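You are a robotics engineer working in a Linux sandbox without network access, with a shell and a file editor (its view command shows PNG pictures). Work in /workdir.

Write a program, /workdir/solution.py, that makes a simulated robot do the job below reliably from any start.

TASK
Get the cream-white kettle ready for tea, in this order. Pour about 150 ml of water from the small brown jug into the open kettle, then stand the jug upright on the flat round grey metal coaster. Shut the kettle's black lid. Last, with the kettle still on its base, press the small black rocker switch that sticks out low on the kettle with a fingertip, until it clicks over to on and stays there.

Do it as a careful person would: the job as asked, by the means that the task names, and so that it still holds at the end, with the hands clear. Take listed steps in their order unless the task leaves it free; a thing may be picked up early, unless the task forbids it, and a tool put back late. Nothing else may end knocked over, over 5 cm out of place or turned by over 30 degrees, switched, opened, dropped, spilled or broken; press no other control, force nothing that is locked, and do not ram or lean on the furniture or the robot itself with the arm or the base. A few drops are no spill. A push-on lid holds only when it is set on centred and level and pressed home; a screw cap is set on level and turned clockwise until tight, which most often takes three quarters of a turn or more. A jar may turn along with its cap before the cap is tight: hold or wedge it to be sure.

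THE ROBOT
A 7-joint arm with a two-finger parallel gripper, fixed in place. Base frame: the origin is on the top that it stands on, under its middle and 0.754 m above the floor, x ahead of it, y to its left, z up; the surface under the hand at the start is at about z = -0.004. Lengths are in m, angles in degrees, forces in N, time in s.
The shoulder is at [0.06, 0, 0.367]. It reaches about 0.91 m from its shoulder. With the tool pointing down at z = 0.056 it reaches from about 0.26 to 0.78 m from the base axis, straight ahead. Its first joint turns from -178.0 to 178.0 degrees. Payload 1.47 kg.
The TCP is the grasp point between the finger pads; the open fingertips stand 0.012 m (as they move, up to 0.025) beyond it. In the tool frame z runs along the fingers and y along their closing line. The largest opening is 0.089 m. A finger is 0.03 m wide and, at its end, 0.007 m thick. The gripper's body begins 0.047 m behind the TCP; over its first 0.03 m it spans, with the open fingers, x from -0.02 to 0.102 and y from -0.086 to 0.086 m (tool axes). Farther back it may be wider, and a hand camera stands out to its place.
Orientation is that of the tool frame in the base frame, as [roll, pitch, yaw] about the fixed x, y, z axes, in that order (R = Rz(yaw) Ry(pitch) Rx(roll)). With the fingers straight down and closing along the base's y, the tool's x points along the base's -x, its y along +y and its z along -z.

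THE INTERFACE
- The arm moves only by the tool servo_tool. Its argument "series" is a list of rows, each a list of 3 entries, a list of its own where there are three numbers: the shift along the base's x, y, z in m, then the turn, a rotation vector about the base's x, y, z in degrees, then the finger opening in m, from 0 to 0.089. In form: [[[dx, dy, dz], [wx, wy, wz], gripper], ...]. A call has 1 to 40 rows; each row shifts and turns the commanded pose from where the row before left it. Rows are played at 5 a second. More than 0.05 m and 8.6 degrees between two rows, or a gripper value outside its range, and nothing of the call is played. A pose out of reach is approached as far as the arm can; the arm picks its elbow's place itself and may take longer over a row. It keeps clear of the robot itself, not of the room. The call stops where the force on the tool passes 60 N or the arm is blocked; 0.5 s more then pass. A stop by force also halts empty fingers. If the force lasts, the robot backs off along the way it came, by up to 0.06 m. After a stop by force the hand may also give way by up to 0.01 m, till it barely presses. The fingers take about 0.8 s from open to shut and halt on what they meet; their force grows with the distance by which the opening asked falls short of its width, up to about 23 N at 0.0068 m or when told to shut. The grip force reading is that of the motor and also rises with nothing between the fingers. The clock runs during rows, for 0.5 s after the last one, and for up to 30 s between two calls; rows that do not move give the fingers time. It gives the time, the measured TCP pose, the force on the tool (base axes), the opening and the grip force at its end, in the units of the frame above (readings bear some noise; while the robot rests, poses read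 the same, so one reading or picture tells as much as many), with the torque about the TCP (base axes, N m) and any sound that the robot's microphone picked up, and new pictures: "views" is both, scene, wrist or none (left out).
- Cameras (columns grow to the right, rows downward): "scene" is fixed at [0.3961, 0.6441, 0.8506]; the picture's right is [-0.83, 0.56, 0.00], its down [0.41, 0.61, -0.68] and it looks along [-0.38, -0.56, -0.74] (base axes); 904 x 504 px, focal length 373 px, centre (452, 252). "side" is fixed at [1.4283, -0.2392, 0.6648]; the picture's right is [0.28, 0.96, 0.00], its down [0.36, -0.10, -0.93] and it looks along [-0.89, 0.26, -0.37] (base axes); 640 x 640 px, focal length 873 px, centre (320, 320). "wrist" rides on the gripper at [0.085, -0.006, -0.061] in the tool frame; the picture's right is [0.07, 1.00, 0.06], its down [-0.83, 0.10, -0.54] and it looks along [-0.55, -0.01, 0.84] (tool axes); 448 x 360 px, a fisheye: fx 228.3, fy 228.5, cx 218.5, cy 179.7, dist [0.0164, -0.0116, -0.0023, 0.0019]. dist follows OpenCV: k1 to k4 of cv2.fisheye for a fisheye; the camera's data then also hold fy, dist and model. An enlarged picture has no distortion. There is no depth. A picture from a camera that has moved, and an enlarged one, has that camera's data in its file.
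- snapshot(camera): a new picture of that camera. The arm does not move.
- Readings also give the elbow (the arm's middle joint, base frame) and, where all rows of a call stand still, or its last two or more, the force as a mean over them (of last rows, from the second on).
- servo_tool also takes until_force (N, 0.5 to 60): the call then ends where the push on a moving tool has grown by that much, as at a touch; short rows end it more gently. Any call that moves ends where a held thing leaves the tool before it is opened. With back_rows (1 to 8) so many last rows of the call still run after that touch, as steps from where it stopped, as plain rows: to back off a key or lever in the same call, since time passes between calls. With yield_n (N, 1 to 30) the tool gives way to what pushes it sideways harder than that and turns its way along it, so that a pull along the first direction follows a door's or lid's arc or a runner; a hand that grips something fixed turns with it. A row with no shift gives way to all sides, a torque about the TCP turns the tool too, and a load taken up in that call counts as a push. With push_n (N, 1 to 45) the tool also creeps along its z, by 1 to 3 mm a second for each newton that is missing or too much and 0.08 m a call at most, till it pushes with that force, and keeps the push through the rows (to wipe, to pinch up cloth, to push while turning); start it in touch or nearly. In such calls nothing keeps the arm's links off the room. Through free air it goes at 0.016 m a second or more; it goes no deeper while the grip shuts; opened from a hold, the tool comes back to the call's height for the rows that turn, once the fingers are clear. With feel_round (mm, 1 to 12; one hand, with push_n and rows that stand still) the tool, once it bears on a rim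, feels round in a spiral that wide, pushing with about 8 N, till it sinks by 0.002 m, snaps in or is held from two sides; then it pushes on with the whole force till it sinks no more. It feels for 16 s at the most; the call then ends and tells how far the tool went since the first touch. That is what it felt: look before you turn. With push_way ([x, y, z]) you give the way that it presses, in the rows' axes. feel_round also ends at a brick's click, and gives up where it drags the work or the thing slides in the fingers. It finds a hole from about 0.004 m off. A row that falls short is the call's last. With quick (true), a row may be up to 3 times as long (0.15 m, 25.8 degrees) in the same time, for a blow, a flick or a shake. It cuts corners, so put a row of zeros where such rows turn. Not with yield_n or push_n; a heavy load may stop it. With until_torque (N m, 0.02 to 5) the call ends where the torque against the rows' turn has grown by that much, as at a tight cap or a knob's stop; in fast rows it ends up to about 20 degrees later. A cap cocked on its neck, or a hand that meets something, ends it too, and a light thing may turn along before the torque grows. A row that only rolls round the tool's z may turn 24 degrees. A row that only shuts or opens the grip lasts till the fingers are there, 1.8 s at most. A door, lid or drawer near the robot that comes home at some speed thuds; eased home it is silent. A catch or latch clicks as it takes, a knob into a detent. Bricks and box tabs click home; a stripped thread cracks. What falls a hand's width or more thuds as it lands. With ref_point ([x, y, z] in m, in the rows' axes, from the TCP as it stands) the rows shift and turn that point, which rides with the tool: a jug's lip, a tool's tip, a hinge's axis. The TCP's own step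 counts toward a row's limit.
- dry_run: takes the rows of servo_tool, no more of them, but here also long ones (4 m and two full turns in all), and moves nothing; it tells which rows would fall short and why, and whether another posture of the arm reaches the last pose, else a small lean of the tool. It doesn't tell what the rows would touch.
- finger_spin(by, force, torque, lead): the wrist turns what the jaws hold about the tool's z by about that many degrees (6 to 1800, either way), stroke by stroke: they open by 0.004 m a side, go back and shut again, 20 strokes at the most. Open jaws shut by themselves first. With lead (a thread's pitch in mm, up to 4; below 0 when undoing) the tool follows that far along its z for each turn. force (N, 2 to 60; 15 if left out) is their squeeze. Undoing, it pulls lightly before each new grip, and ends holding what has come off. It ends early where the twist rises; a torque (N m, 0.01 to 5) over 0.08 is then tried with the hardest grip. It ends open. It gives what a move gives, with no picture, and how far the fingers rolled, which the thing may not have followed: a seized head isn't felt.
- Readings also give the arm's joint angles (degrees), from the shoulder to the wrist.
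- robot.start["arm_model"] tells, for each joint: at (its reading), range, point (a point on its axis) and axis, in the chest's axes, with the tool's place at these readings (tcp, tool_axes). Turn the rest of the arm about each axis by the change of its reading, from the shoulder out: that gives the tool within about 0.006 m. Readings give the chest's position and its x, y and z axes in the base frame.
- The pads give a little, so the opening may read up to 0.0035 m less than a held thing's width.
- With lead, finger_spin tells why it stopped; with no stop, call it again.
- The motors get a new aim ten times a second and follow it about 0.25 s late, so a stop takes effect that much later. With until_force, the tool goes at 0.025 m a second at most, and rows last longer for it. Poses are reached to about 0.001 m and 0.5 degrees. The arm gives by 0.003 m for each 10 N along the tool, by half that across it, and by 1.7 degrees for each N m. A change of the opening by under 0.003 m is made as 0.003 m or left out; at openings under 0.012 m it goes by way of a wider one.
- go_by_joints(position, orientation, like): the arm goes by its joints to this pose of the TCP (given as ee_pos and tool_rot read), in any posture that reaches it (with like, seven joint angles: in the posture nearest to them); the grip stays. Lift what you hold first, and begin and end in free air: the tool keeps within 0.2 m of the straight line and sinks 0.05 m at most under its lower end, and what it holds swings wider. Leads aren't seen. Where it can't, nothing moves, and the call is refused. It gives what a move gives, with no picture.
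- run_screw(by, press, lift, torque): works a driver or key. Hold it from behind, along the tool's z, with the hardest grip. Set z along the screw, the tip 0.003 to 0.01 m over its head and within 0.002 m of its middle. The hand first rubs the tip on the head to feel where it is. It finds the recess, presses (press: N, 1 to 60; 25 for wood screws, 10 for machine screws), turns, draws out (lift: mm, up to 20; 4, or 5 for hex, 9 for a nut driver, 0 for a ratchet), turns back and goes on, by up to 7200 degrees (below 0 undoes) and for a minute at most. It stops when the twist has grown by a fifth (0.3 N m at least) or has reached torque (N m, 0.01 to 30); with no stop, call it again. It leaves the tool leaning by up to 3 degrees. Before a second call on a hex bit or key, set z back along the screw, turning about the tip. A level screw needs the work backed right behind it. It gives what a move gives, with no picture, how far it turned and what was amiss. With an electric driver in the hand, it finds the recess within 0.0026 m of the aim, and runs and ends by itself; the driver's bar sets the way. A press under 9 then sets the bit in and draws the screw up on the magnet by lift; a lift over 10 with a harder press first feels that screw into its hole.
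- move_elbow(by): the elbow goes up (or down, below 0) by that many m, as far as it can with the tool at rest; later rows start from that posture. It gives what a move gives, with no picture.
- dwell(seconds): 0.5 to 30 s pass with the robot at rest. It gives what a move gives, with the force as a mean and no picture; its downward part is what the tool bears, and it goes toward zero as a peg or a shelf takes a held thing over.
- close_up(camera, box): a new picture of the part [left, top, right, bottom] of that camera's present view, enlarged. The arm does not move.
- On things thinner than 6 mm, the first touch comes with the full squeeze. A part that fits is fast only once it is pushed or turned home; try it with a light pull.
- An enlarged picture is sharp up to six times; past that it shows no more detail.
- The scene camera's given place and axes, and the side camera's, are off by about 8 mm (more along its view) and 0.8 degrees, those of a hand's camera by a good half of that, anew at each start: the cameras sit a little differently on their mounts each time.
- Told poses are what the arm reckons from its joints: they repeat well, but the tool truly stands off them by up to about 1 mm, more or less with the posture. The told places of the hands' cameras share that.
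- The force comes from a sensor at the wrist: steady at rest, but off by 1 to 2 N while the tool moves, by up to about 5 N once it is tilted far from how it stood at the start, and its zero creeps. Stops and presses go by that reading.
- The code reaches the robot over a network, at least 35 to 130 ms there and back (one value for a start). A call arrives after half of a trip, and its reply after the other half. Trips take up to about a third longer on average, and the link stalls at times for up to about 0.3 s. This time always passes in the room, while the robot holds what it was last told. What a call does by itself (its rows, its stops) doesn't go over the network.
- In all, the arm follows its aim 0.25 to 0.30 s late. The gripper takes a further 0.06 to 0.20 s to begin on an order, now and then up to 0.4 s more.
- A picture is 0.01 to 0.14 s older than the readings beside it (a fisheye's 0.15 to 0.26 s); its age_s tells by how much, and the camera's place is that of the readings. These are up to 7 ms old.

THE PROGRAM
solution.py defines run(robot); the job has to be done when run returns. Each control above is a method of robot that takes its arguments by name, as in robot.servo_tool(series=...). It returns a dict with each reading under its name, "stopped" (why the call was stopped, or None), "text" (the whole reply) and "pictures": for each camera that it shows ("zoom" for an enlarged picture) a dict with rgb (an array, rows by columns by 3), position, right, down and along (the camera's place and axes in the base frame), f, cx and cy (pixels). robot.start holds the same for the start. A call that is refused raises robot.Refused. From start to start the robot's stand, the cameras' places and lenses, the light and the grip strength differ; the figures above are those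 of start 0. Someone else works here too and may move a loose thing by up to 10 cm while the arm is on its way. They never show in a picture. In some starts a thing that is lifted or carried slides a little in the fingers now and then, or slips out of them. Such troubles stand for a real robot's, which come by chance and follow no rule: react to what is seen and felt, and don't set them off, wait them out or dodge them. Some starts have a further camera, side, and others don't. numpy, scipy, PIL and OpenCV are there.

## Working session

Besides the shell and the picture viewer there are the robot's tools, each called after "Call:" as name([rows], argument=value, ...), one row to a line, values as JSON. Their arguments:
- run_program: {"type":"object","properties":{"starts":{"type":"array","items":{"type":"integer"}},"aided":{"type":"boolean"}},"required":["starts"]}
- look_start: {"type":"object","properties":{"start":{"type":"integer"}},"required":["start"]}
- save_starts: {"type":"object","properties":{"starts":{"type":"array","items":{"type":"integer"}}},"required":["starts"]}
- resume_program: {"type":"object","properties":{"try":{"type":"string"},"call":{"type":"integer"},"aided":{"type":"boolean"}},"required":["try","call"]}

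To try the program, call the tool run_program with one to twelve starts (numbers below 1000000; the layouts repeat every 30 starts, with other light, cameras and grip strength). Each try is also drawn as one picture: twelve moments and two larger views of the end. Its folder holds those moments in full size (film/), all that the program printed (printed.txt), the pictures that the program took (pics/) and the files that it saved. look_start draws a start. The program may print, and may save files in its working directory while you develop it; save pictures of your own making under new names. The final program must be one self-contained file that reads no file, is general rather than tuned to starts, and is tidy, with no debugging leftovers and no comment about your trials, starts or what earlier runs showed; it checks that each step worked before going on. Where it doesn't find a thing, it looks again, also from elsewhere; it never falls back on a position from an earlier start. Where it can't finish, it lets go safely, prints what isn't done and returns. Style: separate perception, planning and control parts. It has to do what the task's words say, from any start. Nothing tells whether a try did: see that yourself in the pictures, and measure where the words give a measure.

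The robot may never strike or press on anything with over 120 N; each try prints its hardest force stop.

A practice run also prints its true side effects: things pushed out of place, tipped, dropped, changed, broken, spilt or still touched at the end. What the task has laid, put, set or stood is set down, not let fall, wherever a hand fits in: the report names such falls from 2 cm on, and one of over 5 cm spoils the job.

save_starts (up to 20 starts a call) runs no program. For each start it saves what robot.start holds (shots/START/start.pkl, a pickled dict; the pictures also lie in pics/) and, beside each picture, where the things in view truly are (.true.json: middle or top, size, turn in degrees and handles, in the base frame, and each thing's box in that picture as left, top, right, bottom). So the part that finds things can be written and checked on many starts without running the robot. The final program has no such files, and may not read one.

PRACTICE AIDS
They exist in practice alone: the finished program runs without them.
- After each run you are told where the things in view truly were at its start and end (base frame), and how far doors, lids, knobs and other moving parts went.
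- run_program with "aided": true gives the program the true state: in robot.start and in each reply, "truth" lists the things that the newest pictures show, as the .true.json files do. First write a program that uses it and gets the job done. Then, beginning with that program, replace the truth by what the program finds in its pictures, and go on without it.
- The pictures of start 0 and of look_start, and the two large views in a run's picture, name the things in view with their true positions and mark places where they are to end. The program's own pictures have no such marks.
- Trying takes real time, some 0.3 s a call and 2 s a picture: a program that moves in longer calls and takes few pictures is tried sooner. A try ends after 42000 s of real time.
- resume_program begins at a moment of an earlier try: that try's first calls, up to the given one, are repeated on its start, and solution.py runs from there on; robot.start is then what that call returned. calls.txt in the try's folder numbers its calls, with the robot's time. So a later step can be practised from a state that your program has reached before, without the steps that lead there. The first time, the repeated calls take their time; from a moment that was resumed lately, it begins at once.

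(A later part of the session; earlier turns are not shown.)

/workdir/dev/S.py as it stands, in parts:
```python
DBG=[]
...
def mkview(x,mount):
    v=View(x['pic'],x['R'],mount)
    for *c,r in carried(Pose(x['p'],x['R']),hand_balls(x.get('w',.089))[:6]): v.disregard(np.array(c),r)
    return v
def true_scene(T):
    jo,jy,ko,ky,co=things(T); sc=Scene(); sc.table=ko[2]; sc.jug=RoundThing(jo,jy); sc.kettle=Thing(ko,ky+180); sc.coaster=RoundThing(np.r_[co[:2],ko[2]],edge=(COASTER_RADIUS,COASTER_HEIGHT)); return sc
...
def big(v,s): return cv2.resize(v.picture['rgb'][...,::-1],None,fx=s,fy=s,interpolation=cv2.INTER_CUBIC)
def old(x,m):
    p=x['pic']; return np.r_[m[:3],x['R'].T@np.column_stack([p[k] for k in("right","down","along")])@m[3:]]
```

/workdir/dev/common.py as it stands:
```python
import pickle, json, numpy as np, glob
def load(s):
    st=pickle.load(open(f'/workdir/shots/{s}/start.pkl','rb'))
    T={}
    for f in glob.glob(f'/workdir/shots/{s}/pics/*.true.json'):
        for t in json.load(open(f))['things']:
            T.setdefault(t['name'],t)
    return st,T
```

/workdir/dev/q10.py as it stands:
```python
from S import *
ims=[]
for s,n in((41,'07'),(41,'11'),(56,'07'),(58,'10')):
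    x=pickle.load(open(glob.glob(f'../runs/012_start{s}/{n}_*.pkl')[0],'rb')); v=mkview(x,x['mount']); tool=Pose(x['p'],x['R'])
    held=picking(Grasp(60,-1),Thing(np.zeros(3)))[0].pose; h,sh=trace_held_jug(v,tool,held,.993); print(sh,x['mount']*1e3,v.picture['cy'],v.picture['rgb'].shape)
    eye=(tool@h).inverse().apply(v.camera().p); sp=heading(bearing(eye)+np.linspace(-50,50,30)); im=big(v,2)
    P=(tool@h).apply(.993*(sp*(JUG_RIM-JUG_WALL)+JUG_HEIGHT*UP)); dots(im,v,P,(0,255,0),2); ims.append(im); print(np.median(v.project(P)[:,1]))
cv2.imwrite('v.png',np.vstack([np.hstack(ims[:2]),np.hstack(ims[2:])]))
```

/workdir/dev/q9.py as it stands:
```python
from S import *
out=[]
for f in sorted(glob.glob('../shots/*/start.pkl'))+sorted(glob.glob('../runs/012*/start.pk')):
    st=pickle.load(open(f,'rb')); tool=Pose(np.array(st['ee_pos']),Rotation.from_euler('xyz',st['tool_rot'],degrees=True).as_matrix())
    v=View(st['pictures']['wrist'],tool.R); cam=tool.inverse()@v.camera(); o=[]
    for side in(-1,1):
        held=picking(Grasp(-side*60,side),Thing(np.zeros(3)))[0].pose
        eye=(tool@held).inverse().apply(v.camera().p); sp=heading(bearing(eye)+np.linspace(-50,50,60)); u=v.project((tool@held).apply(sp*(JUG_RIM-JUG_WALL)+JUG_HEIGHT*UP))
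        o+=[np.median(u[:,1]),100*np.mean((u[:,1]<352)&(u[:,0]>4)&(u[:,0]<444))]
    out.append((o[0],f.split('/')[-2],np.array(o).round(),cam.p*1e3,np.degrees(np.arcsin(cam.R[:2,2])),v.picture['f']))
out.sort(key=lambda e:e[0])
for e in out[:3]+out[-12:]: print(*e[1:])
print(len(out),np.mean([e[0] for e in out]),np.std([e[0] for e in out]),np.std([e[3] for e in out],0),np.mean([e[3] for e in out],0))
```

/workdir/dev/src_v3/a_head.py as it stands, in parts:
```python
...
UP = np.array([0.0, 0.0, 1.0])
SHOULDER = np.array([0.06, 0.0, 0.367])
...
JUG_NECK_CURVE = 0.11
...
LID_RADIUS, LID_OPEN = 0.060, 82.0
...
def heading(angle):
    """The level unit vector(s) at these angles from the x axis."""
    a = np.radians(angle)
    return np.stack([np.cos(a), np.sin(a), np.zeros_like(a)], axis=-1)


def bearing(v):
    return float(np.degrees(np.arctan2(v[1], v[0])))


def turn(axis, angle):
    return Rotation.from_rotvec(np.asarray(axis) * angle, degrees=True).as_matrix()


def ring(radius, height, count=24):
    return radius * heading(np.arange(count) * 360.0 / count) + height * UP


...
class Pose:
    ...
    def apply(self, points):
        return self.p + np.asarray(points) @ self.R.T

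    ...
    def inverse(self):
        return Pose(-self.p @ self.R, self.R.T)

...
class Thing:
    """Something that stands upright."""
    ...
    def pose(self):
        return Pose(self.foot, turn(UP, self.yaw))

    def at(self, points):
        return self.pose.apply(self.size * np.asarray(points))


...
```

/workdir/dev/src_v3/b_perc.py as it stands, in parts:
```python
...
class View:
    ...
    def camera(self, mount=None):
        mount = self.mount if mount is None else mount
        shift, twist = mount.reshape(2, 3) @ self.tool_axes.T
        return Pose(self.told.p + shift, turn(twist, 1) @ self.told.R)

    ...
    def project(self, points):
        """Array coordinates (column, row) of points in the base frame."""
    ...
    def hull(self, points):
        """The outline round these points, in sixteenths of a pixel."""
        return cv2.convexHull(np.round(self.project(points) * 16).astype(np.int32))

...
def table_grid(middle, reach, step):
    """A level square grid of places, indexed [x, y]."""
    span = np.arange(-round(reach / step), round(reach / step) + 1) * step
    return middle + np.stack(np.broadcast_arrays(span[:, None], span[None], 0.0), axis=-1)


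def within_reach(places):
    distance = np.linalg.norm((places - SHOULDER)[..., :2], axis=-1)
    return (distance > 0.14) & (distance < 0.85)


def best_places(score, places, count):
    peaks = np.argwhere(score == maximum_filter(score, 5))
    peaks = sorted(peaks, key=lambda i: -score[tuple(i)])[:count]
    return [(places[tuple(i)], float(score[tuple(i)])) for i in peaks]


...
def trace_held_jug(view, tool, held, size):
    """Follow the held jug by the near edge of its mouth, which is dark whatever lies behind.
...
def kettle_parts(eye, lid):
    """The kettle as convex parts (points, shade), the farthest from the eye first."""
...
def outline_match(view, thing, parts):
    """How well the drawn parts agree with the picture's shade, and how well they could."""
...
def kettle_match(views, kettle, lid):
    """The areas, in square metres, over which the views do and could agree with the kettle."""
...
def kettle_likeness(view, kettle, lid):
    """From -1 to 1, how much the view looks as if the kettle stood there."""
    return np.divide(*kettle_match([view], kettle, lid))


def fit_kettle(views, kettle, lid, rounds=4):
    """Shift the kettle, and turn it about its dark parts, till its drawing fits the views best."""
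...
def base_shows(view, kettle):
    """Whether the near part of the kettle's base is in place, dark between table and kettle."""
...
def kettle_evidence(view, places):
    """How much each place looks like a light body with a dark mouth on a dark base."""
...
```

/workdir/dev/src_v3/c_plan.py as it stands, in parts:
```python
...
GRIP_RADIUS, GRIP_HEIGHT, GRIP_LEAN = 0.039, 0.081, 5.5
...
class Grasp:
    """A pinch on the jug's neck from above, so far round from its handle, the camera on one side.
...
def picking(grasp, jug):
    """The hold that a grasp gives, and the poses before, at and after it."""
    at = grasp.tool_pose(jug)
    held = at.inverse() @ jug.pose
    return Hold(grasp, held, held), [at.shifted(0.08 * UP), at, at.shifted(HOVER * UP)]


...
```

```bash
cd /workdir; cut -c1-230 runs/012_start41/dev.txt; for d in runs/012*; do echo $d; grep -h -E 'water_in_jug|tilt_that|kettle_likeness' $d/dev.txt | awk '{printf "%s=%s ", substr($2,1,6), $3}'; echo; done
```

```text
   0.0    servo 3  [0.4038, -0.3927, 0.4852] [-40  11 -10  78   2  92 130] [0.2, -0.1, 0.1] 0.0888   [3s]
   1.6    go_by 0  [0.2451, 0.0, 0.4655] [  0 -72   0 145   0  91   0] [-0.1, -0.1, 0.4] 0.0888   [6s]
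   5.0    servo 3  [0.2453, -0.0, 0.4668] [  0 -71   0 145   0  91   0] [0.0, 0.1, 0.2] 0.0888   [3s]
   6.4 travel [245.1   0.  466.1] lean 0.0 [] (0.0)
   7.5   pic 0 find
   7.5 find_kettles  [0.79, 0.96, 1.02, 1.69] (0.2)
   7.5    servo 10  [0.27, -0.2219, 0.4183] [-19 -37 -20 132 -12  83  13] [0.2, 0.0, 0.0] 0.0888   [5s]
  10.6 travel [ 270.7 -221.8  418. ] lean 0.0 [] (0.0)
  11.8   pic 1 study_kettle
  11.8 kettle_likeness 0.5247 [] (0.0)
  11.8 kettle_likeness 0.5247 [] (0.0)
  11.8 study_kettle True  size 0.000 z 0.0 mount [0. 0. 0.] [0. 0. 0.] (0.1)
  11.8 sight_coaster share 0.96 r 51.0 [] (0.0)
  11.8    servo 9  [0.4872, -0.1235, 0.3845] [ -3  -7 -12 115  -2  72   2] [0.4, 0.2, 0.2] 0.0888   [5s]
  14.8 travel [ 487.3 -123.8  385.6] lean 0.0 [] (0.0)
  16.0   pic 2 find_coaster
  16.0 sight_coaster share 0.93 r 49.9 [] (0.0)
  16.0 sight_jug_rim share 0.92 r 45.4 [] (0.0)
  16.0    servo 13  [0.3302, 0.0029, 0.2025] [  3 -28  -3 166  -2  43   1] [0.4, 0.4, 0.6] 0.0888   [6s]
  19.7 travel [330.2   3.4 201.7] lean 0.0 [] (0.0)
  20.8   pic 3 study_jug
  20.8 sight_jug_rim share 0.81 r 46.2 [] (0.0)
  20.8    servo 18  [0.4119, -0.1024, 0.1898] [  24   14  -50  129   27   68 -163] [0.6, 0.2, 0.1] 0.0888   [9s]
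  25.7 travel [ 411.6 -102.5  189.5] lean 22.2 [] (0.1)
  26.8   pic 4 study_jug
  26.8 sight_jug_rim share 0.89 r 46.0 [] (0.0)
  26.8    servo 7  [0.3435, -0.0152, 0.2121] [ 19 -29 -24 163 -16  45 -82] [0.0, -0.2, 0.3] 0.0888   [4s]
  29.4 travel [344.  -15.2 212.1] lean 0.0 [] (0.0)
  30.5   pic 5 study_jug
  30.5 sight_jug_rim share 0.96 r 45.1 [] (0.0)
  30.5 study_jug True  size 1.003 z -1.1 mount [-5.8 -1.7  9.6] [ 0.2  0.1 -0.8] (0.3)
  30.5 survey None  size 1.003 z -1.1 mount [-5.8 -1.7  9.6] [ 0.2  0.1 -0.8] (1.2)
  30.5 water_level 0.0478 [0.048, 0.402, 0.005] (0.0)
  30.5 water_level 0.0480 [0.048, 0.422, 0.006] (0.0)
  30.5 water_level 0.0478 [0.047, 0.338, 0.027] (0.0)
  30.5 water_in_jug 238.3874 [0.047, 0.338, 0.027] (0.1)
  30.5 tilt_that_leaves 77.8223 [] (0.0)
  30.5    servo 2  [0.3436, -0.0153, 0.2121] [ 19 -29 -24 163 -16  45 -82] [0.0, -0.1, 0.2] 0.0396   [3s]
  32.6    servo 8  [0.3432, -0.0151, 0.4601] [ 21 -39 -15 127 -10  91 -83] [0.0, 0.0, 0.1] 0.0396   [7s]
  36.2    go_by 0  [0.3685, -0.0232, 0.4599] [ -2 -36   0 128  -4  84 138] [0.1, -0.1, 0.0] 0.0396   [11s]
  41.3    servo 11  [0.3674, -0.0231, 0.1601] [ -5 -13   2 164  -8  25 142] [0.1, -0.1, -0.1] 0.0396   [5s]
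  44.2 travel Grasp(angle=95, side=-1) [] (1.2)
  45.4   pic 6 pick_up_jug
  45.4 sight_jug_rim share 0.74 r 45.5 [] (0.0)
  45.4    servo 3  [0.3684, -0.0232, 0.1388] [ -7  -8   3 165 -11  20 146] [0.3, -0.1, 0.0] 0.0396   [3s]
  46.8    servo 12 5 [0.3667, -0.0233, 0.0789] [ -6   8  -3 163 -31   5 161] [0.1, 0.1, 0.1] 0.0396   [9s]
  50.0    servo 2  [0.3665, -0.0235, 0.0786] [ -6   9  -4 163 -32   5 162] [-0.8, 0.7, 0.0] 0.01   [5s]
  52.8   pic 7 pick_up_jug
  52.8 fit_held_jug [ 0.  47.1 74.2] lean -6.0 [0.9, 0.265] (0.0)
  52.8    servo 6  [0.367, -0.023, 0.109] [ -9   0   4 165 -16  12 149] [0.3, 0.0, -5.5] 0.01   [5s]
  54.8    dwell [0.2, 0.1, -5.5] [-0.15, -0.13, -0.01]
  56.0   pic 8 check_hold
  56.0 fit_held_jug [ 0.  47.  74.5] lean -6.0 [0.9, 0.268] (0.0)
  56.0 pick_up_jug None  size 0.995 z -1.7 mount [-6.2 -1.8 12.3] [ 0.2  0.  -0.7] (1.3)
  56.0    servo 31  [0.2216, -0.1242, 0.3154] [ 26 -78 -43 154 -37 100 -28] [0.4, -0.2, -5.7] 0.01   [21s]
  63.6 travel -90 [] (0.5)
  63.6    dwell [0.2, 0.1, -5.4] [0.15, 0.16, 0.01]
  64.7   pic 9 check_hold
  64.7 fit_held_jug [ 0.  46.8 74.6] lean -5.9 [0.717, 0.236] (0.0)
  64.7 base_shows True [1.0] (0.0)
  64.7    servo 7  [0.2224, -0.1246, 0.3334] [ 44 -61 -70 131 -19 112 -33] [0.7, 0.4, -5.3] 0.0096   [6s]
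  66.9    dwell [0.6, 0.3, -5.4] [0.02, 0.04, 0.08]
  68.0   pic 10 check_hold
  68.0 fit_held_jug [ 0.  47.3 74.3] lean -6.3 [0.883, 0.331] (0.0)
  68.0    servo 27  [0.2222, -0.1239, 0.3324] [ 44 -59 -71 131 -18 112 -34] [0.5, 0.3, -3.9] 0.0096   [1068s]
  74.3    servo 7  [0.2227, -0.1234, 0.3171] [ 24 -76 -42 154 -36  98 -29] [0.0, 0.1, -4.5] 0.01   [176s]
  76.3    dwell [0.1, -0.1, -4.4] [0.14, 0.13, 0.01]
  77.5   pic 11 check_hold
  77.5 fit_held_jug [ 0.  47.1 74.2] lean -6.2 [0.683, 0.238] (0.0)
  77.5    servo 32  [0.5062, -0.1476, 0.1129] [  8  22 -24 133  14  23 112] [-0.1, 0.2, -4.5] 0.0096   [22s]
  85.1 travel 216.0000 [] (0.0)
  85.1    dwell [0.0, -0.1, -4.3] [-0.09, -0.12, 0.0]
  86.3   pic 12 check_hold
  86.3 fit_held_jug [ 0.  46.8 74.7] lean -6.0 [0.9, 0.293] (0.0)
  86.3 coaster_shows True [0.933, -0.001, 0.28] (0.0)
  86.3    servo 4  [0.5062, -0.1469, 0.0935] [  6  25 -21 132  17  20 110] [0.2, -0.3, -4.9] 0.01   [4s]
  87.8    servo 12 3.5 [0.5066, -0.1476, 0.0828] [  4  27 -20 132  18  19 109] [0.5, 0.0, -3.0] 0.01  stopped in row 8: the force on the tool changed by as much as was aske [7s]
  90.2    servo 2  [0.5066, -0.1476, 0.0827] [  4  27 -20 132  18  19 109] [0.3, -0.1, -0.2] 0.0396   [5s]
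  91.8    servo 6  [0.5065, -0.1469, 0.1626] [ 11  15 -28 132   8  30 116] [0.0, -0.3, -0.3] 0.0396   [4s]
  93.8    servo 19  [0.4631, -0.1137, 0.1996] [  5   2 -21 138   2  40  -1] [0.3, -0.2, 0.0] 0.0396   [8s]
  98.4 travel [ 463.3 -112.9  200.3] lean 0.0 [] (0.0)
  99.5   pic 13 study_jug
  99.5 sight_jug_rim share 0.76 r 44.5 [] (0.0)
  99.5    servo 14  [0.4491, -0.2366, 0.188] [ -19   19  -24  120   35   61 -139] [0.2, 0.2, 0.0] 0.0396   [6s]
 103.4 travel [ 449.1 -235.8  188. ] lean 25.0 [] (0.0)
 104.5   pic 14 study_jug
 104.5 sight_jug_rim share 0.85 r 44.6 [] (0.0)
 104.5    servo 6  [0.4766, -0.1371, 0.211] [  1   4 -19 133   2  43 -94] [0.2, -0.2, 0.0] 0.0396   [3s]
 106.8 travel [ 476.3 -138.4  210.5] lean 0.0 [] (0.0)
 107.9   pic 15 study_jug
 107.9 sight_jug_rim share 0.97 r 44.5 [] (0.0)
 107.9 study_jug True  size 0.993 z -1.4 mount [-6.4 -1.8 12.5] [ 0.2  0.  -0.7] (0.2)
 107.9 water_level 0.0208 [0.021, 0.407, 0.009] (0.0)
 107.9 water_level 0.0208 [0.021, 0.407, 0.02] (0.0)
 107.9 water_level 0.0205 [0.02, 0.341, 0.016] (0.0)
 107.9 water_in_jug 71.3939 [0.02, 0.341, 0.016] (0.1)
 107.9 stand_jug_on_coaster None  size 0.993 z -1.4 mount [-6.4 -1.8 12.5] [ 0.2  0.  -0.7] (0.0)
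 107.9    servo 25  [0.272, -0.2183, 0.4161] [-26 -36 -15 133  -8  82   9] [-0.1, 0.2, 0.1] 0.0396   [10s]
 114.2 travel [ 272.7 -217.9  416.6] lean 0.0 [] (0.0)
 115.3   pic 16 study_kettle
 115.3 kettle_likeness 0.4671 [] (0.0)
 115.3 kettle_likeness 0.4671 [] (0.0)
 115.3 study_kettle True  size 0.993 z -1.4 mount [-6.4 -1.8 12.5] [ 0.2  0.  -0.7] (0.2)
 115.3    servo 2  [0.2722, -0.2181, 0.4165] [-26 -36 -15 133  -8  82   9] [0.0, 0.1, 0.1] 0.0   [3s]
 117.0    servo 14  [0.1765, -0.2694, 0.3721] [-10 -52 -40 140 -30  85 -72] [-0.1, -0.2, 0.0] 0.0   [9s]
 120.7 travel 0 [] (0.0)
 120.7    servo 14 6 [0.1768, -0.2697, 0.3017] [-12 -51 -46 150 -36  74 -71] [0.1, -0.3, 0.2] 0.0   [8s]
 124.2    servo 35 12 [0.2734, -0.1961, 0.2876] [ -2 -43 -37 153 -27  66 -56] [-0.1, 0.0, 0.0] 0.0   [15s]
 131.8    servo 22 10.0 [0.2737, -0.196, 0.27] [ -1 -42 -39 155 -28  63 -55] [-0.8, 0.7, 2.3] 0.0  stopped in row 13: the force on the tool changed by as much as was ask [7s]
 135.0    servo 13 17.7 [0.2735, -0.1962, 0.2682] [ -1 -42 -40 155 -28  62 -55] [0.0, -0.1, -0.1] 0.0 click stopped in row 6: the force on the tool changed by as much as was aske [6s]
 136.9    servo 4  [0.2726, -0.1953, 0.3185] [ -1 -45 -35 149 -25  72 -56] [0.1, 0.1, -0.2] 0.0   [3s]
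 138.3 shut_lid None  size 0.993 z -1.4 mount [-6.4 -1.8 12.5] [ 0.2  0.  -0.7] (0.2)
 138.3    servo 5  [0.3464, -0.2632, 0.4604] [  8 -24 -40 112 -15  87 -66] [-0.1, 0.0, 0.2] 0.0   [5s]
 140.6    go_by 0  [0.1225, -0.1776, 0.4595] [-140  -33   21  129   32  129  161] [0.3, 0.3, 0.0] 0.0   [11s]
 145.8    servo 12  [0.1218, -0.1781, 0.1195] [-138   11   34  157   28   58  151] [0.2, 0.3, 0.1] 0.0   [6s]
 149.0 travel [[-0.1  0.8  0.6] [ 0.8 -0.3  0.5] [ 0.5  0.5 -0.6]] [] (0.1)
 150.1   pic 17 press_switch
 150.1 kettle_likeness 0.8917 [] (0.0)
 150.1    servo 10 6 [0.1428, -0.1651, 0.0813] [-137   21   35  159   28   46  151] [0.3, 0.1, -0.1] 0.0   [5s]
 152.9    servo 9 6 [0.1428, -0.1644, 0.0654] [-136   26   32  158   27   43  151] [0.6, 0.3, 3.2] 0.0   [5s]
 155.3    servo 1  [0.1425, -0.1643, 0.0642] [-136   26   32  158   26   43  150] [0.3, 0.6, 7.1] 0.0   [3s]
 156.2    servo 1  [0.1424, -0.1644, 0.0637] [-136   26   32  158   26   43  150] [0.3, 0.6, 11.3] 0.0   [3s]
 157.1    servo 1  [0.1425, -0.1642, 0.0608] [-135   27   32  158   26   42  150] [0.9, -0.1, 2.0] 0.0   [3s]
 157.9    servo 1  [0.1425, -0.1647, 0.0581] [-136   28   33  158   25   41  151] [0.5, 0.3, -0.3] 0.0 click  [2s]
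 158.8    servo 5  [0.1434, -0.1643, 0.0802] [-138   21   35  159   28   46  151] [0.5, 0.2, -0.3] 0.0   [3s]
 160.5    servo 12 6 [0.1423, -0.164, 0.059] [-135   27   32  157   26   42  151] [0.0, 0.4, 0.0] 0.0   [6s]
 163.5    servo 6  [0.1215, -0.1782, 0.1193] [-140   11   36  157   28   58  151] [0.1, -0.1, -0.2] 0.0   [3s]
 165.4    servo 7  [0.1219, -0.1783, 0.2204] [-142  -16   36  156   33   85  150] [0.3, 0.3, 0.0] 0.0   [5s]
 167.4 press_switch None  size 0.993 z -1.4 mount [-6.4 -1.8 12.5] [ 0.2  0.  -0.7] (0.7)
runs/012_start41
kettle=0.5247 kettle=0.5247 water_=238.3874 tilt_t=77.8223 water_=71.3939 kettle=0.4671 kettle=0.4671 kettle=0.8917 
runs/012_start43
kettle=0.6109 kettle=0.6109 water_=264.1854 tilt_t=73.7424 water_=105.4522 kettle=0.6992 kettle=0.6992 kettle=0.7357 
runs/012_start45
kettle=0.7947 kettle=0.7947 water_=228.3477 tilt_t=79.0494 water_=69.6384 kettle=0.8299 kettle=0.8299 kettle=0.7605 
runs/012_start47
kettle=0.8370 kettle=0.8370 water_=211.1764 tilt_t=81.9746 water_=41.3108 kettle=0.8509 kettle=0.8509 kettle=0.6692 
runs/012_start49
kettle=0.6753 kettle=0.6753 water_=237.9014 tilt_t=77.6181 water_=71.9668 kettle=0.7188 kettle=0.7188 kettle=0.6739 
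runs/012_start51
kettle=0.6900 kettle=0.6900 water_=223.8653 tilt_t=79.7639 water_=55.6415 kettle=0.8153 kettle=0.8153 kettle=0.7337 
runs/012_start53
kettle=0.8409 kettle=0.8409 water_=245.6863 tilt_t=76.2758 water_=90.8856 kettle=0.8657 kettle=0.8657 kettle=0.7333 
runs/012_start56
kettle=0.7989 kettle=0.7989 water_=230.4631 tilt_t=78.8976 water_=70.1795 kettle=0.7892 kettle=0.7892 kettle=0.6932 
runs/012_start58
kettle=0.6358 kettle=0.6358 water_=253.7619 tilt_t=75.0796 water_=94.6354 kettle=0.8043 kettle=0.8043 kettle=0.5882 
runs/012_start61
kettle=0.8819 kettle=0.8819 water_=249.8852 tilt_t=75.8046 water_=85.4849 kettle=0.8798 kettle=0.8798 kettle=0.6560 
runs/012_start63
kettle=0.7812 kettle=0.7812 water_=239.5056 tilt_t=77.2865 water_=72.3019 kettle=0.8169 kettle=0.8169 kettle=0.5263 
runs/012_start66
kettle=0.7235 kettle=0.7235 water_=225.2149 tilt_t=79.5382 water_=57.5402 kettle=0.7969 kettle=0.7969 kettle=0.6501 
```

```bash
cd /workdir/dev; python3 q10.py; python3 q9.py | tail -14
```

```text
0.9 [  -6.2   -1.8   12.3  204.6   16.2 -740.6] 180.2 (360, 448, 3)
340.81003337395236
0.7 [  -6.2   -1.8   12.3  204.6   16.2 -740.6] 180.2 (360, 448, 3)
340.6990200615337
0.8833333333333333 [  -1.2    4.9    8.5   25.9 -356.  -327.1] 184.3 (360, 448, 3)
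349.2126253357491
0.7833333333333333 [   2.7    3.3   -5.8   59.8  276.3 -444.9] 174.9 (360, 448, 3)
284.46274533462804
13 [259. 100. 277. 100.] [ 91.5  -5.7 -63.8] [-34.8  -3.3] 223.4
24 [292. 100. 290. 100.] [ 89.3   0.4 -61.3] [-31.    2.1] 228.8
10 [297. 100. 318. 100.] [ 88.1  -3.3 -60.1] [-28.9   2.7] 228.9
012_start41 [297. 100. 287. 100.] [ 88.6   1.4 -59.6] [-31.7  -0.4] 226.7
32 [298. 100. 300. 100.] [ 93.9  -1.2 -65.5] [-27.9   2.4] 218.3
4 [299. 100. 278. 100.] [ 84.    3.7 -59.8] [-29.9   3. ] 225.9
14 [299. 100. 284. 100.] [ 97.2   2.3 -66.3] [-29.3  -1.2] 215.4
012_start49 [300. 100. 306. 100.] [ 97.1   0.4 -66.5] [-26.5  -1. ] 224.5
27 [302. 100. 301. 100.] [ 90.9  -0.8 -65.3] [-27.1  -0.1] 223.0
11 [302. 100. 286. 100.] [ 88.8   2.7 -61.3] [-29.4  -3.9] 223.3
33 [306.  90. 319. 100.] [ 89.4  -6.8 -59.8] [-26.2  -2.1] 233.4
20 [315. 100. 295. 100.] [ 92.9   1.7 -60.6] [-29.4  -3.5] 236.4
012_start56 [322. 100. 304. 100.] [ 95.6  -2.5 -65.3] [-26.5   0.1] 227.8
52 281.1883951044348 14.628592486816906 [3.5 3.4 2.3] [ 90.3  -1.7 -62.9]
```

View /workdir/dev/v.png

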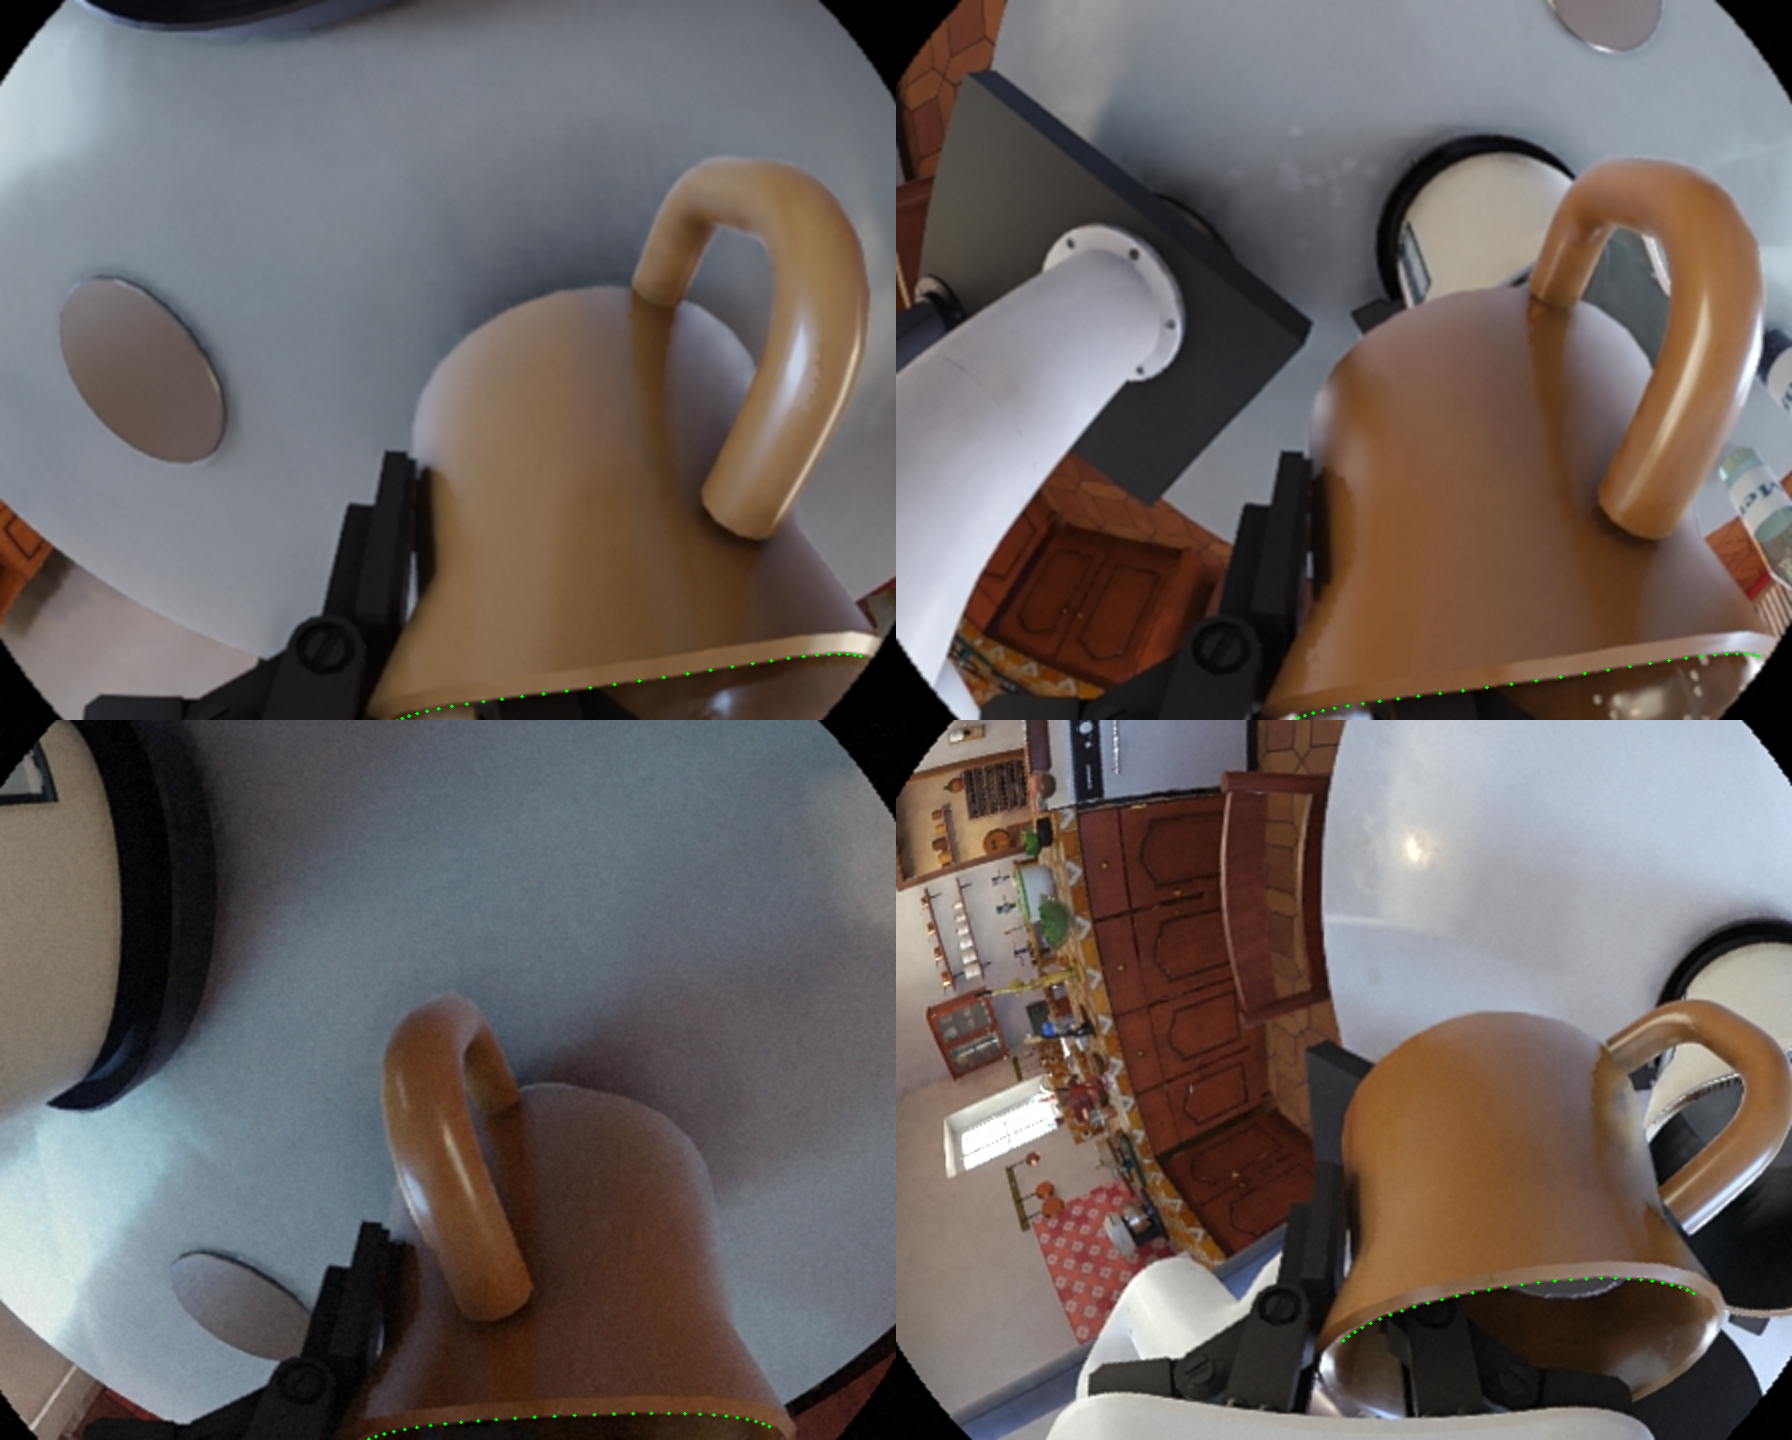

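```bash
cd /workdir/dev; cat > r1.py <<'E'
from S import *
import S
def parts_w(w):
    def f(eye,lid,_k=kettle_parts):
        p=_k(eye,lid); p[-2]=(p[-2][0],w); return p
    return f
def like(v,k,w):
    eye=k.pose.inverse().apply(v.camera().p)
    return np.divide(*outline_match(v,k,parts_w(w)(eye,LID_OPEN)))
T=[];F=[];M=[]
for d in sorted(glob.glob('../runs/01[012]*')):
    fs=sorted(glob.glob(d+'/*_find.pkl')); ks=sorted(glob.glob(d+'/*_study_kettle.pkl'))
    if not fs or not ks: continue
    x=pickle.load(open(fs[0],'rb')); ov=mkview(x,np.zeros(6))
    mid=ov.camera().p*[1,1,0]+.04*heading(bearing(ov.camera().p-SHOULDER))
    places=table_grid(mid,.45,.008); score=kettle_evidence(ov,places); c=[]
    for place,ev in best_places(np.where(within_reach(places),score,-1),places,4):
        t=max((Thing(place,y) for y in range(0,360,20)),key=lambda k:kettle_match([ov],k,LID_OPEN)[0]); k=fit_kettle([ov],t,LID_OPEN,2)
        c.append((ev+kettle_likeness(ov,k,LID_OPEN),k))
    c.sort(key=lambda e:-e[0]); views=[ov]; k=c[0][1]; o=[]
    for f in ks[:2]:
        v=mkview(pickle.load(open(f,'rb')),np.zeros(6)); views.append(v); k=fit_kettle(views,k,LID_OPEN)
        T.append([like(v,k,w) for w in(.7,.3,0)]); o.append(np.round(T[-1],2).tolist())
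        M.append([[max(like(v,Thing(k.foot+s,k.yaw),w) for s in ring(r,0,8)) for r in(.02,.03,.05)] for w in(.7,.3,0)])
    for val,kk in c[1:]:
        if np.linalg.norm(kk.foot-k.foot)>.04 and val>.95: F.append([val]+[like(ov,kk,w) for w in(.7,.3,0)])
    print(d[8:],o,round(c[0][0],2))
np.set_printoptions(precision=2)
print('true',np.percentile(T,[0,5,50],axis=0)); F=np.array(F); print(F[np.argsort(-F[:,0])][:10]); print(np.percentile(M,[50,100],axis=0))
E
python3 r1.py
```

```text
011_start1 [[0.79, 0.77, 0.75], [0.77, 0.77, 0.76]] 1.63
011_start11 [[0.6, 0.55, 0.48], [0.65, 0.61, 0.57]] 1.47
011_start12 [[0.61, 0.67, 0.73], [0.55, 0.62, 0.7]] 1.56
011_start13 [[0.68, 0.68, 0.67], [0.7, 0.7, 0.69]] 1.71
011_start19 [[0.71, 0.66, 0.59], [0.73, 0.68, 0.62]] 1.49
011_start2 [[0.75, 0.74, 0.72], [0.76, 0.74, 0.72]] 1.7
011_start21 [[0.7, 0.71, 0.72], [0.67, 0.69, 0.7]] 1.78
011_start28 [[0.68, 0.64, 0.6], [0.67, 0.63, 0.58]] 1.57
011_start3 [[0.78, 0.76, 0.72], [0.8, 0.78, 0.74]] 1.33
011_start30 [[0.79, 0.77, 0.76], [0.74, 0.74, 0.74]] 1.6
011_start4 [[0.71, 0.68, 0.65], [0.7, 0.67, 0.64]] 1.34
011_start5 [[0.89, 0.88, 0.87], [0.9, 0.88, 0.87]] 1.84
012_start41 [[0.52, 0.48, 0.41], [0.51, 0.48, 0.43]] 1.72
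012_start43 [[0.61, 0.65, 0.7], [0.64, 0.68, 0.71]] 1.63
012_start45 [[0.79, 0.79, 0.79], [0.79, 0.78, 0.78]] 1.71
012_start47 [[0.84, 0.83, 0.81], [0.83, 0.82, 0.8]] 1.77
012_start49 [[0.67, 0.63, 0.57], [0.69, 0.63, 0.56]] 1.63
012_start51 [[0.69, 0.68, 0.66], [0.7, 0.68, 0.66]] 1.69
012_start53 [[0.84, 0.83, 0.81], [0.84, 0.83, 0.82]] 1.68
012_start56 [[0.8, 0.76, 0.7], [0.81, 0.78, 0.74]] 1.7
012_start58 [[0.64, 0.62, 0.61], [0.66, 0.63, 0.6]] 1.6
012_start61 [[0.88, 0.87, 0.84], [0.89, 0.87, 0.84]] 1.74
012_start63 [[0.78, 0.78, 0.77], [0.77, 0.76, 0.76]] 1.48
012_start66 [[0.72, 0.72, 0.71], [0.7, 0.69, 0.67]] 1.65
true [[0.51 0.48 0.41]
 [0.57 0.57 0.51]
 [0.72 0.7  0.71]]
[[1.33 0.95 0.95 0.95]
 [1.19 0.75 0.75 0.76]
 [1.13 0.77 0.77 0.76]
 [1.13 0.7  0.69 0.68]
 [1.12 0.64 0.64 0.65]
 [1.09 0.7  0.71 0.71]
 [1.09 0.71 0.71 0.71]
 [1.08 0.71 0.71 0.71]
 [1.06 0.59 0.57 0.55]
 [1.05 0.67 0.66 0.64]]
[[[0.46 0.39 0.3 ]
  [0.48 0.39 0.29]
  [0.49 0.42 0.28]]

 [[0.61 0.54 0.43]
  [0.6  0.52 0.42]
  [0.6  0.53 0.59]]]
```

```bash
cd /workdir/dev; cat > r2.py <<'E'
from S import *
import re
R=[]
for d in sorted(glob.glob('../runs/01[12]*')):
    txt=open(d+'/dev.txt').read().split('\n'); side=None; sides={}
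    for l in txt:
        m=re.search(r'Grasp\(angle=(-?\d+), side=(-?\d)',l)
        if m: side=(int(m[1]),int(m[2]))
        m=re.search(r'pic (\d+) check_hold',l)
        if m: sides[int(m[1])]=side
    for n,g in sides.items():
        x=pickle.load(open(f'{d}/{n:02d}_check_hold.pkl','rb')); v=mkview(x,old(x,x['mount']) if '011' in d else x['mount']); tool=Pose(x['p'],x['R'])
        held=picking(Grasp(*g),Thing(np.zeros(3)))[0].pose; fits=[]
        for slide in np.arange(0,.04,.008):
            sag=turn([np.sign(held.p[1]),0,0],np.degrees(slide/JUG_NECK_CURVE)); p,sh=trace_held_jug(v,tool,Pose(slide*UP,sag)@held,1.0)
            fits.append((sh,(p.inverse().p[2]-GRIP_HEIGHT)*1e3))
        b=max(fits); w=max([f for f in fits if abs(f[1]-b[1])>3],default=(0,0)); R.append((b[0],b[1],w[0],w[1],d[8:],n,x['w']))
for key in(lambda e:e[0],lambda e:-e[2]):
    for e in sorted(R,key=key)[:10]: print('%.2f %.1f | %.2f %.1f'%e[:4],*e[4:])
    print()
print(len(R))
E
python3 r2.py
```

```text
0.68 -1.6 | 0.10 25.4 012_start41 11 0.01
0.70 -1.4 | 0.12 23.6 012_start41 9 0.01
0.75 -1.0 | 0.17 14.2 011_start4 10 0.01
0.77 -0.7 | 0.08 15.5 011_start4 11 0.01
0.78 -0.8 | 0.12 15.0 011_start4 9 0.01
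0.78 -0.6 | 0.00 17.4 012_start58 10 0.0099
0.82 0.3 | 0.00 32.1 012_start49 10 0.0096
0.83 -0.7 | 0.13 18.7 011_start21 19 0.0101
0.83 -0.2 | 0.07 13.7 011_start21 20 0.0097
0.83 -0.5 | 0.10 19.0 011_start21 21 0.0101

0.88 28.3 | 0.67 33.5 012_start61 12 0.0076
0.95 13.9 | 0.37 -5.8 012_start61 11 0.0106
1.00 13.4 | 0.30 -6.1 012_start61 9 0.0106
0.90 -1.5 | 0.22 18.4 012_start41 8 0.01
1.00 6.6 | 0.17 14.6 011_start12 12 0.0109
0.75 -1.0 | 0.17 14.2 011_start4 10 0.01
0.87 -0.7 | 0.17 18.4 012_start43 11 0.0101
1.00 -0.2 | 0.17 5.8 012_start63 9 0.0105
0.98 -0.4 | 0.17 4.1 012_start63 10 0.0099
1.00 -0.1 | 0.17 4.8 012_start63 11 0.0105

154
```

```bash
cd /workdir/dev; cat > r3.py <<'E'
from S import *
out=[]
fs=[]
for d in sorted(glob.glob('../runs/0*')):
    f=sorted(glob.glob(d+'/*_find.pkl')+glob.glob(d+'/*_survey.pkl'))[:1]; fs+=f
for f in fs:
    x=pickle.load(open(f,'rb')); ov=mkview(x,np.zeros(6))
    mid=ov.camera().p*[1,1,0]+.04*heading(bearing(ov.camera().p-SHOULDER))
    places=table_grid(mid,.45,.008); score=kettle_evidence(ov,places); c=[]
    for place,ev in best_places(np.where(within_reach(places),score,-1),places,4):
        t=max((Thing(place,y) for y in range(0,360,20)),key=lambda k:kettle_match([ov],k,LID_OPEN)[0]); k=fit_kettle([ov],t,LID_OPEN,2)
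        c.append((ev+kettle_likeness(ov,k,LID_OPEN),ev,kettle_match([ov],k,LID_OPEN)[0],k.foot,k.yaw))
    c.sort(key=lambda e:-e[0])
    try: tk=true_scene(x['truth']).kettle.foot
    except Exception: tk=c[0][3]
    for e in c: out.append((f,np.linalg.norm((e[3]-tk)[:2]),*e))
pickle.dump(out,open('r3.pk','wb'))
print(len(fs))
for sel,key in((lambda e:e[1]<.04,lambda e:e[2]),(lambda e:e[1]>=.04,lambda e:-e[2])):
    for e in sorted(filter(sel,out),key=key)[:14]: print(e[0][8:],'d %.3f val %.2f ev %.2f area %.4f'%e[1:5],e[5]*100)
    print()
E
python3 r3.py
```

```text
34
011_start5/00_find.pkl d 0.023 val 0.84 ev 0.32 area 0.0103 [35.8 18.   0. ]
011_start21/00_find.pkl d 0.004 val 1.03 ev 0.38 area 0.0097 [ 28.6 -19.8   0. ]
007_start0/00_survey.pkl d 0.014 val 1.15 ev 0.36 area 0.0164 [35.9 14.2  0. ]
011_start3/00_find.pkl d 0.007 val 1.33 ev 0.70 area 0.0103 [  8.3 -36.4   0. ]
011_start4/00_find.pkl d 0.004 val 1.34 ev 0.66 area 0.0079 [ 31.4 -20.9   0. ]
007_start11/00_survey.pkl d 0.011 val 1.46 ev 0.80 area 0.0133 [ 26.2 -19.3   0. ]
011_start11/00_find.pkl d 0.013 val 1.47 ev 0.78 area 0.0136 [ 26.2 -19.    0. ]
012_start63/00_find.pkl d 0.000 val 1.48 ev 0.80 area 0.0099 [  8.4 -36.6   0. ]
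011_start19/00_find.pkl d 0.005 val 1.49 ev 0.82 area 0.0125 [ 28.  -17.6   0. ]
007_start6/00_survey.pkl d 0.004 val 1.54 ev 0.84 area 0.0141 [37.  6.  0.]
009_start26/00_find.pkl d 0.009 val 1.54 ev 0.83 area 0.0134 [ 26.2 -16.7   0. ]
011_start12/00_find.pkl d 0.003 val 1.56 ev 0.83 area 0.0119 [35.9  9.5  0. ]
011_start28/00_find.pkl d 0.009 val 1.57 ev 0.84 area 0.0103 [ 27.9 -21.1   0. ]
011_start30/00_find.pkl d 0.002 val 1.60 ev 0.80 area 0.0149 [35.5 12.9  0. ]

012_start66/00_find.pkl d 0.590 val 1.33 ev 0.38 area 0.0109 [68.8 55.4  0. ]
007_start9/00_survey.pkl d 0.143 val 1.23 ev 0.64 area 0.0161 [14.3 24.7  0. ]
011_start12/00_find.pkl d 0.182 val 1.19 ev 0.45 area 0.0151 [20.2 18.2  0. ]
011_start3/00_find.pkl d 0.608 val 1.13 ev 0.36 area 0.0096 [ 67.  -23.7   0. ]
012_start49/00_find.pkl d 0.342 val 1.13 ev 0.42 area 0.0134 [13.3 13.2  0. ]
012_start47/00_find.pkl d 0.164 val 1.12 ev 0.49 area 0.0152 [23.6 14.4  0. ]
009_start0/00_find.pkl d 0.120 val 1.09 ev 0.43 area 0.0123 [23.5 14.6  0. ]
007_start8/00_survey.pkl d 0.181 val 1.09 ev 0.39 area 0.0165 [20.5 18.4  0. ]
012_start45/00_find.pkl d 0.165 val 1.09 ev 0.38 area 0.0120 [20.6 24.8  0. ]
011_start30/00_find.pkl d 0.144 val 1.09 ev 0.37 area 0.0131 [22.5 19.5  0. ]
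011_start30/00_find.pkl d 0.144 val 1.08 ev 0.37 area 0.0131 [22.5 19.4  0. ]
007_start9/00_survey.pkl d 0.110 val 1.07 ev 0.53 area 0.0146 [17.8 24.1  0. ]
012_start61/00_find.pkl d 0.469 val 1.06 ev 0.47 area 0.0164 [-11.3 -77.8   0. ]
007_start0/00_survey.pkl d 0.120 val 1.06 ev 0.47 area 0.0147 [23.6 15.4  0. ]
```

```bash
cd /workdir/dev; cat > r4.py <<'E'
from S import *
T=[];M=[];F=[]
def bs(v,k): base_shows(v,k); return DBG[0]
O=pickle.load(open('r3.pk','rb'))
for d in sorted(glob.glob('../runs/01[012]*')):
    fs=sorted(glob.glob(d+'/*_find.pkl')); ks=sorted(glob.glob(d+'/*_study_kettle.pkl'))
    if not fs or not ks: continue
    x=pickle.load(open(fs[0],'rb')); ov=mkview(x,np.zeros(6)); c=[e for e in O if e[0]==fs[0]]
    views=[ov]; k=Thing(c[0][5],c[0][6]); o=[]
    for f in ks[:2]:
        v=mkview(pickle.load(open(f,'rb')),np.zeros(6)); views.append(v); k=fit_kettle(views,k,LID_OPEN)
        T.append([kettle_likeness(v,k,LID_OPEN),bs(v,k),kettle_evidence(v,k.foot[None])[0]]); o.append(np.round(T[-1],2).tolist())
        M.append([max(bs(v,Thing(k.foot+s,k.yaw)) for s in ring(r,0,8)) for r in(.02,.03,.05)])
    for e in c[1:]:
        if e[1]>.04 and e[2]>.95: F.append(bs(ov,Thing(e[5],e[6])))
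    print(d[8:],o)
np.set_printoptions(precision=2)
print(np.sort(F)[::-1]); print(np.percentile(M,[50,100],axis=0))
E
python3 r4.py
```

```text
011_start1 [[0.79, 0.97, 0.81], [0.77, 1.0, 0.76]]
011_start11 [[0.6, 0.73, 0.71], [0.65, 0.9, 0.64]]
011_start12 [[0.61, 0.83, 0.74], [0.55, 0.8, 0.74]]
011_start13 [[0.68, 1.0, 0.9], [0.7, 1.0, 0.92]]
011_start19 [[0.71, 0.97, 0.67], [0.73, 1.0, 0.65]]
011_start2 [[0.75, 1.0, 0.91], [0.76, 1.0, 0.91]]
011_start21 [[0.7, 1.0, 0.86], [0.67, 0.97, 0.78]]
011_start28 [[0.68, 1.0, 0.78], [0.67, 0.97, 0.83]]
011_start3 [[0.78, 0.83, 0.71], [0.8, 0.9, 0.82]]
011_start30 [[0.79, 0.83, 0.7], [0.74, 1.0, 0.66]]
011_start4 [[0.71, 0.9, 0.62], [0.7, 0.93, 0.6]]
011_start5 [[0.89, 0.87, 0.87], [0.9, 0.97, 0.9]]
012_start41 [[0.52, 0.5, 0.47], [0.51, 0.8, 0.68]]
012_start43 [[0.61, 1.0, 0.88], [0.64, 1.0, 0.86]]
012_start45 [[0.79, 1.0, 0.82], [0.79, 1.0, 0.82]]
012_start47 [[0.84, 1.0, 0.92], [0.83, 1.0, 0.89]]
012_start49 [[0.67, 0.97, 0.66], [0.69, 1.0, 0.6]]
012_start51 [[0.69, 0.93, 0.89], [0.7, 1.0, 0.89]]
012_start53 [[0.84, 0.8, 0.77], [0.84, 0.9, 0.7]]
012_start56 [[0.8, 1.0, 0.96], [0.81, 1.0, 0.95]]
012_start58 [[0.64, 0.97, 0.71], [0.66, 0.97, 0.76]]
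012_start61 [[0.88, 0.97, 0.8], [0.89, 0.97, 0.79]]
012_start63 [[0.78, 0.97, 0.53], [0.77, 1.0, 0.58]]
012_start66 [[0.72, 1.0, 0.64], [0.7, 1.0, 0.68]]
[0.37 0.3  0.3  0.3  0.27 0.27 0.23 0.23 0.23 0.2  0.2  0.2  0.2  0.   0.   0.   0.   0.   0.   0.   0.   0.   0.   0.   0.   0.   0.   0.  ]
[[0.8  0.55 0.33]
 [0.93 0.67 0.47]]
```

```bash
cd /workdir/dev; cat > r5.py <<'E'
from S import *
O=pickle.load(open('r3.pk','rb')); ims=[]
for d in ['../runs/012_start41','../runs/011_start12']:
    fs=sorted(glob.glob(d+'/*_find.pkl')); ks=sorted(glob.glob(d+'/*_study_kettle.pkl')); m=np.zeros(6)
    x=pickle.load(open(fs[0],'rb')); ov=mkview(x,m); c=[e for e in O if e[0]==fs[0]]
    views=[ov]; k=Thing(c[0][5],c[0][6])
    for f in ks[:2]:
        x=pickle.load(open(f,'rb')); m[:]=old(x,x['mount']) if '011' in d else x['mount']; v=mkview(x,m); views.append(v); k=fit_kettle(views,k,LID_OPEN); im=big(v,4)
        print(k.foot*1e3,k.yaw,kettle_likeness(v,k,LID_OPEN))
        for P,s in kettle_parts(k.pose.inverse().apply(v.camera().p),LID_OPEN):
            cv2.polylines(im,[(v.hull(k.at(P))+8)*4],True,(0,255,0),1,cv2.LINE_AA,4)
        u=(v.project(k.foot+.1*UP)*4).astype(int); ims.append(cv2.getRectSubPix(im,(640,640),(float(u[0]),float(u[1]))))
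cv2.imwrite('v.png',np.vstack([np.hstack(ims[:2]),np.hstack(ims[2:])]))
E
python3 r5.py
```

```text
[ 262.6 -207.6    0. ] 36.875 0.5217763397503058
[ 264.2 -203.6    0. ] 36.875 0.45657891438074644
[362.4  96.7   0. ] -1.875 0.6136538097285634
[360.8  94.5   0. ] -0.625 0.5161463768907136
```

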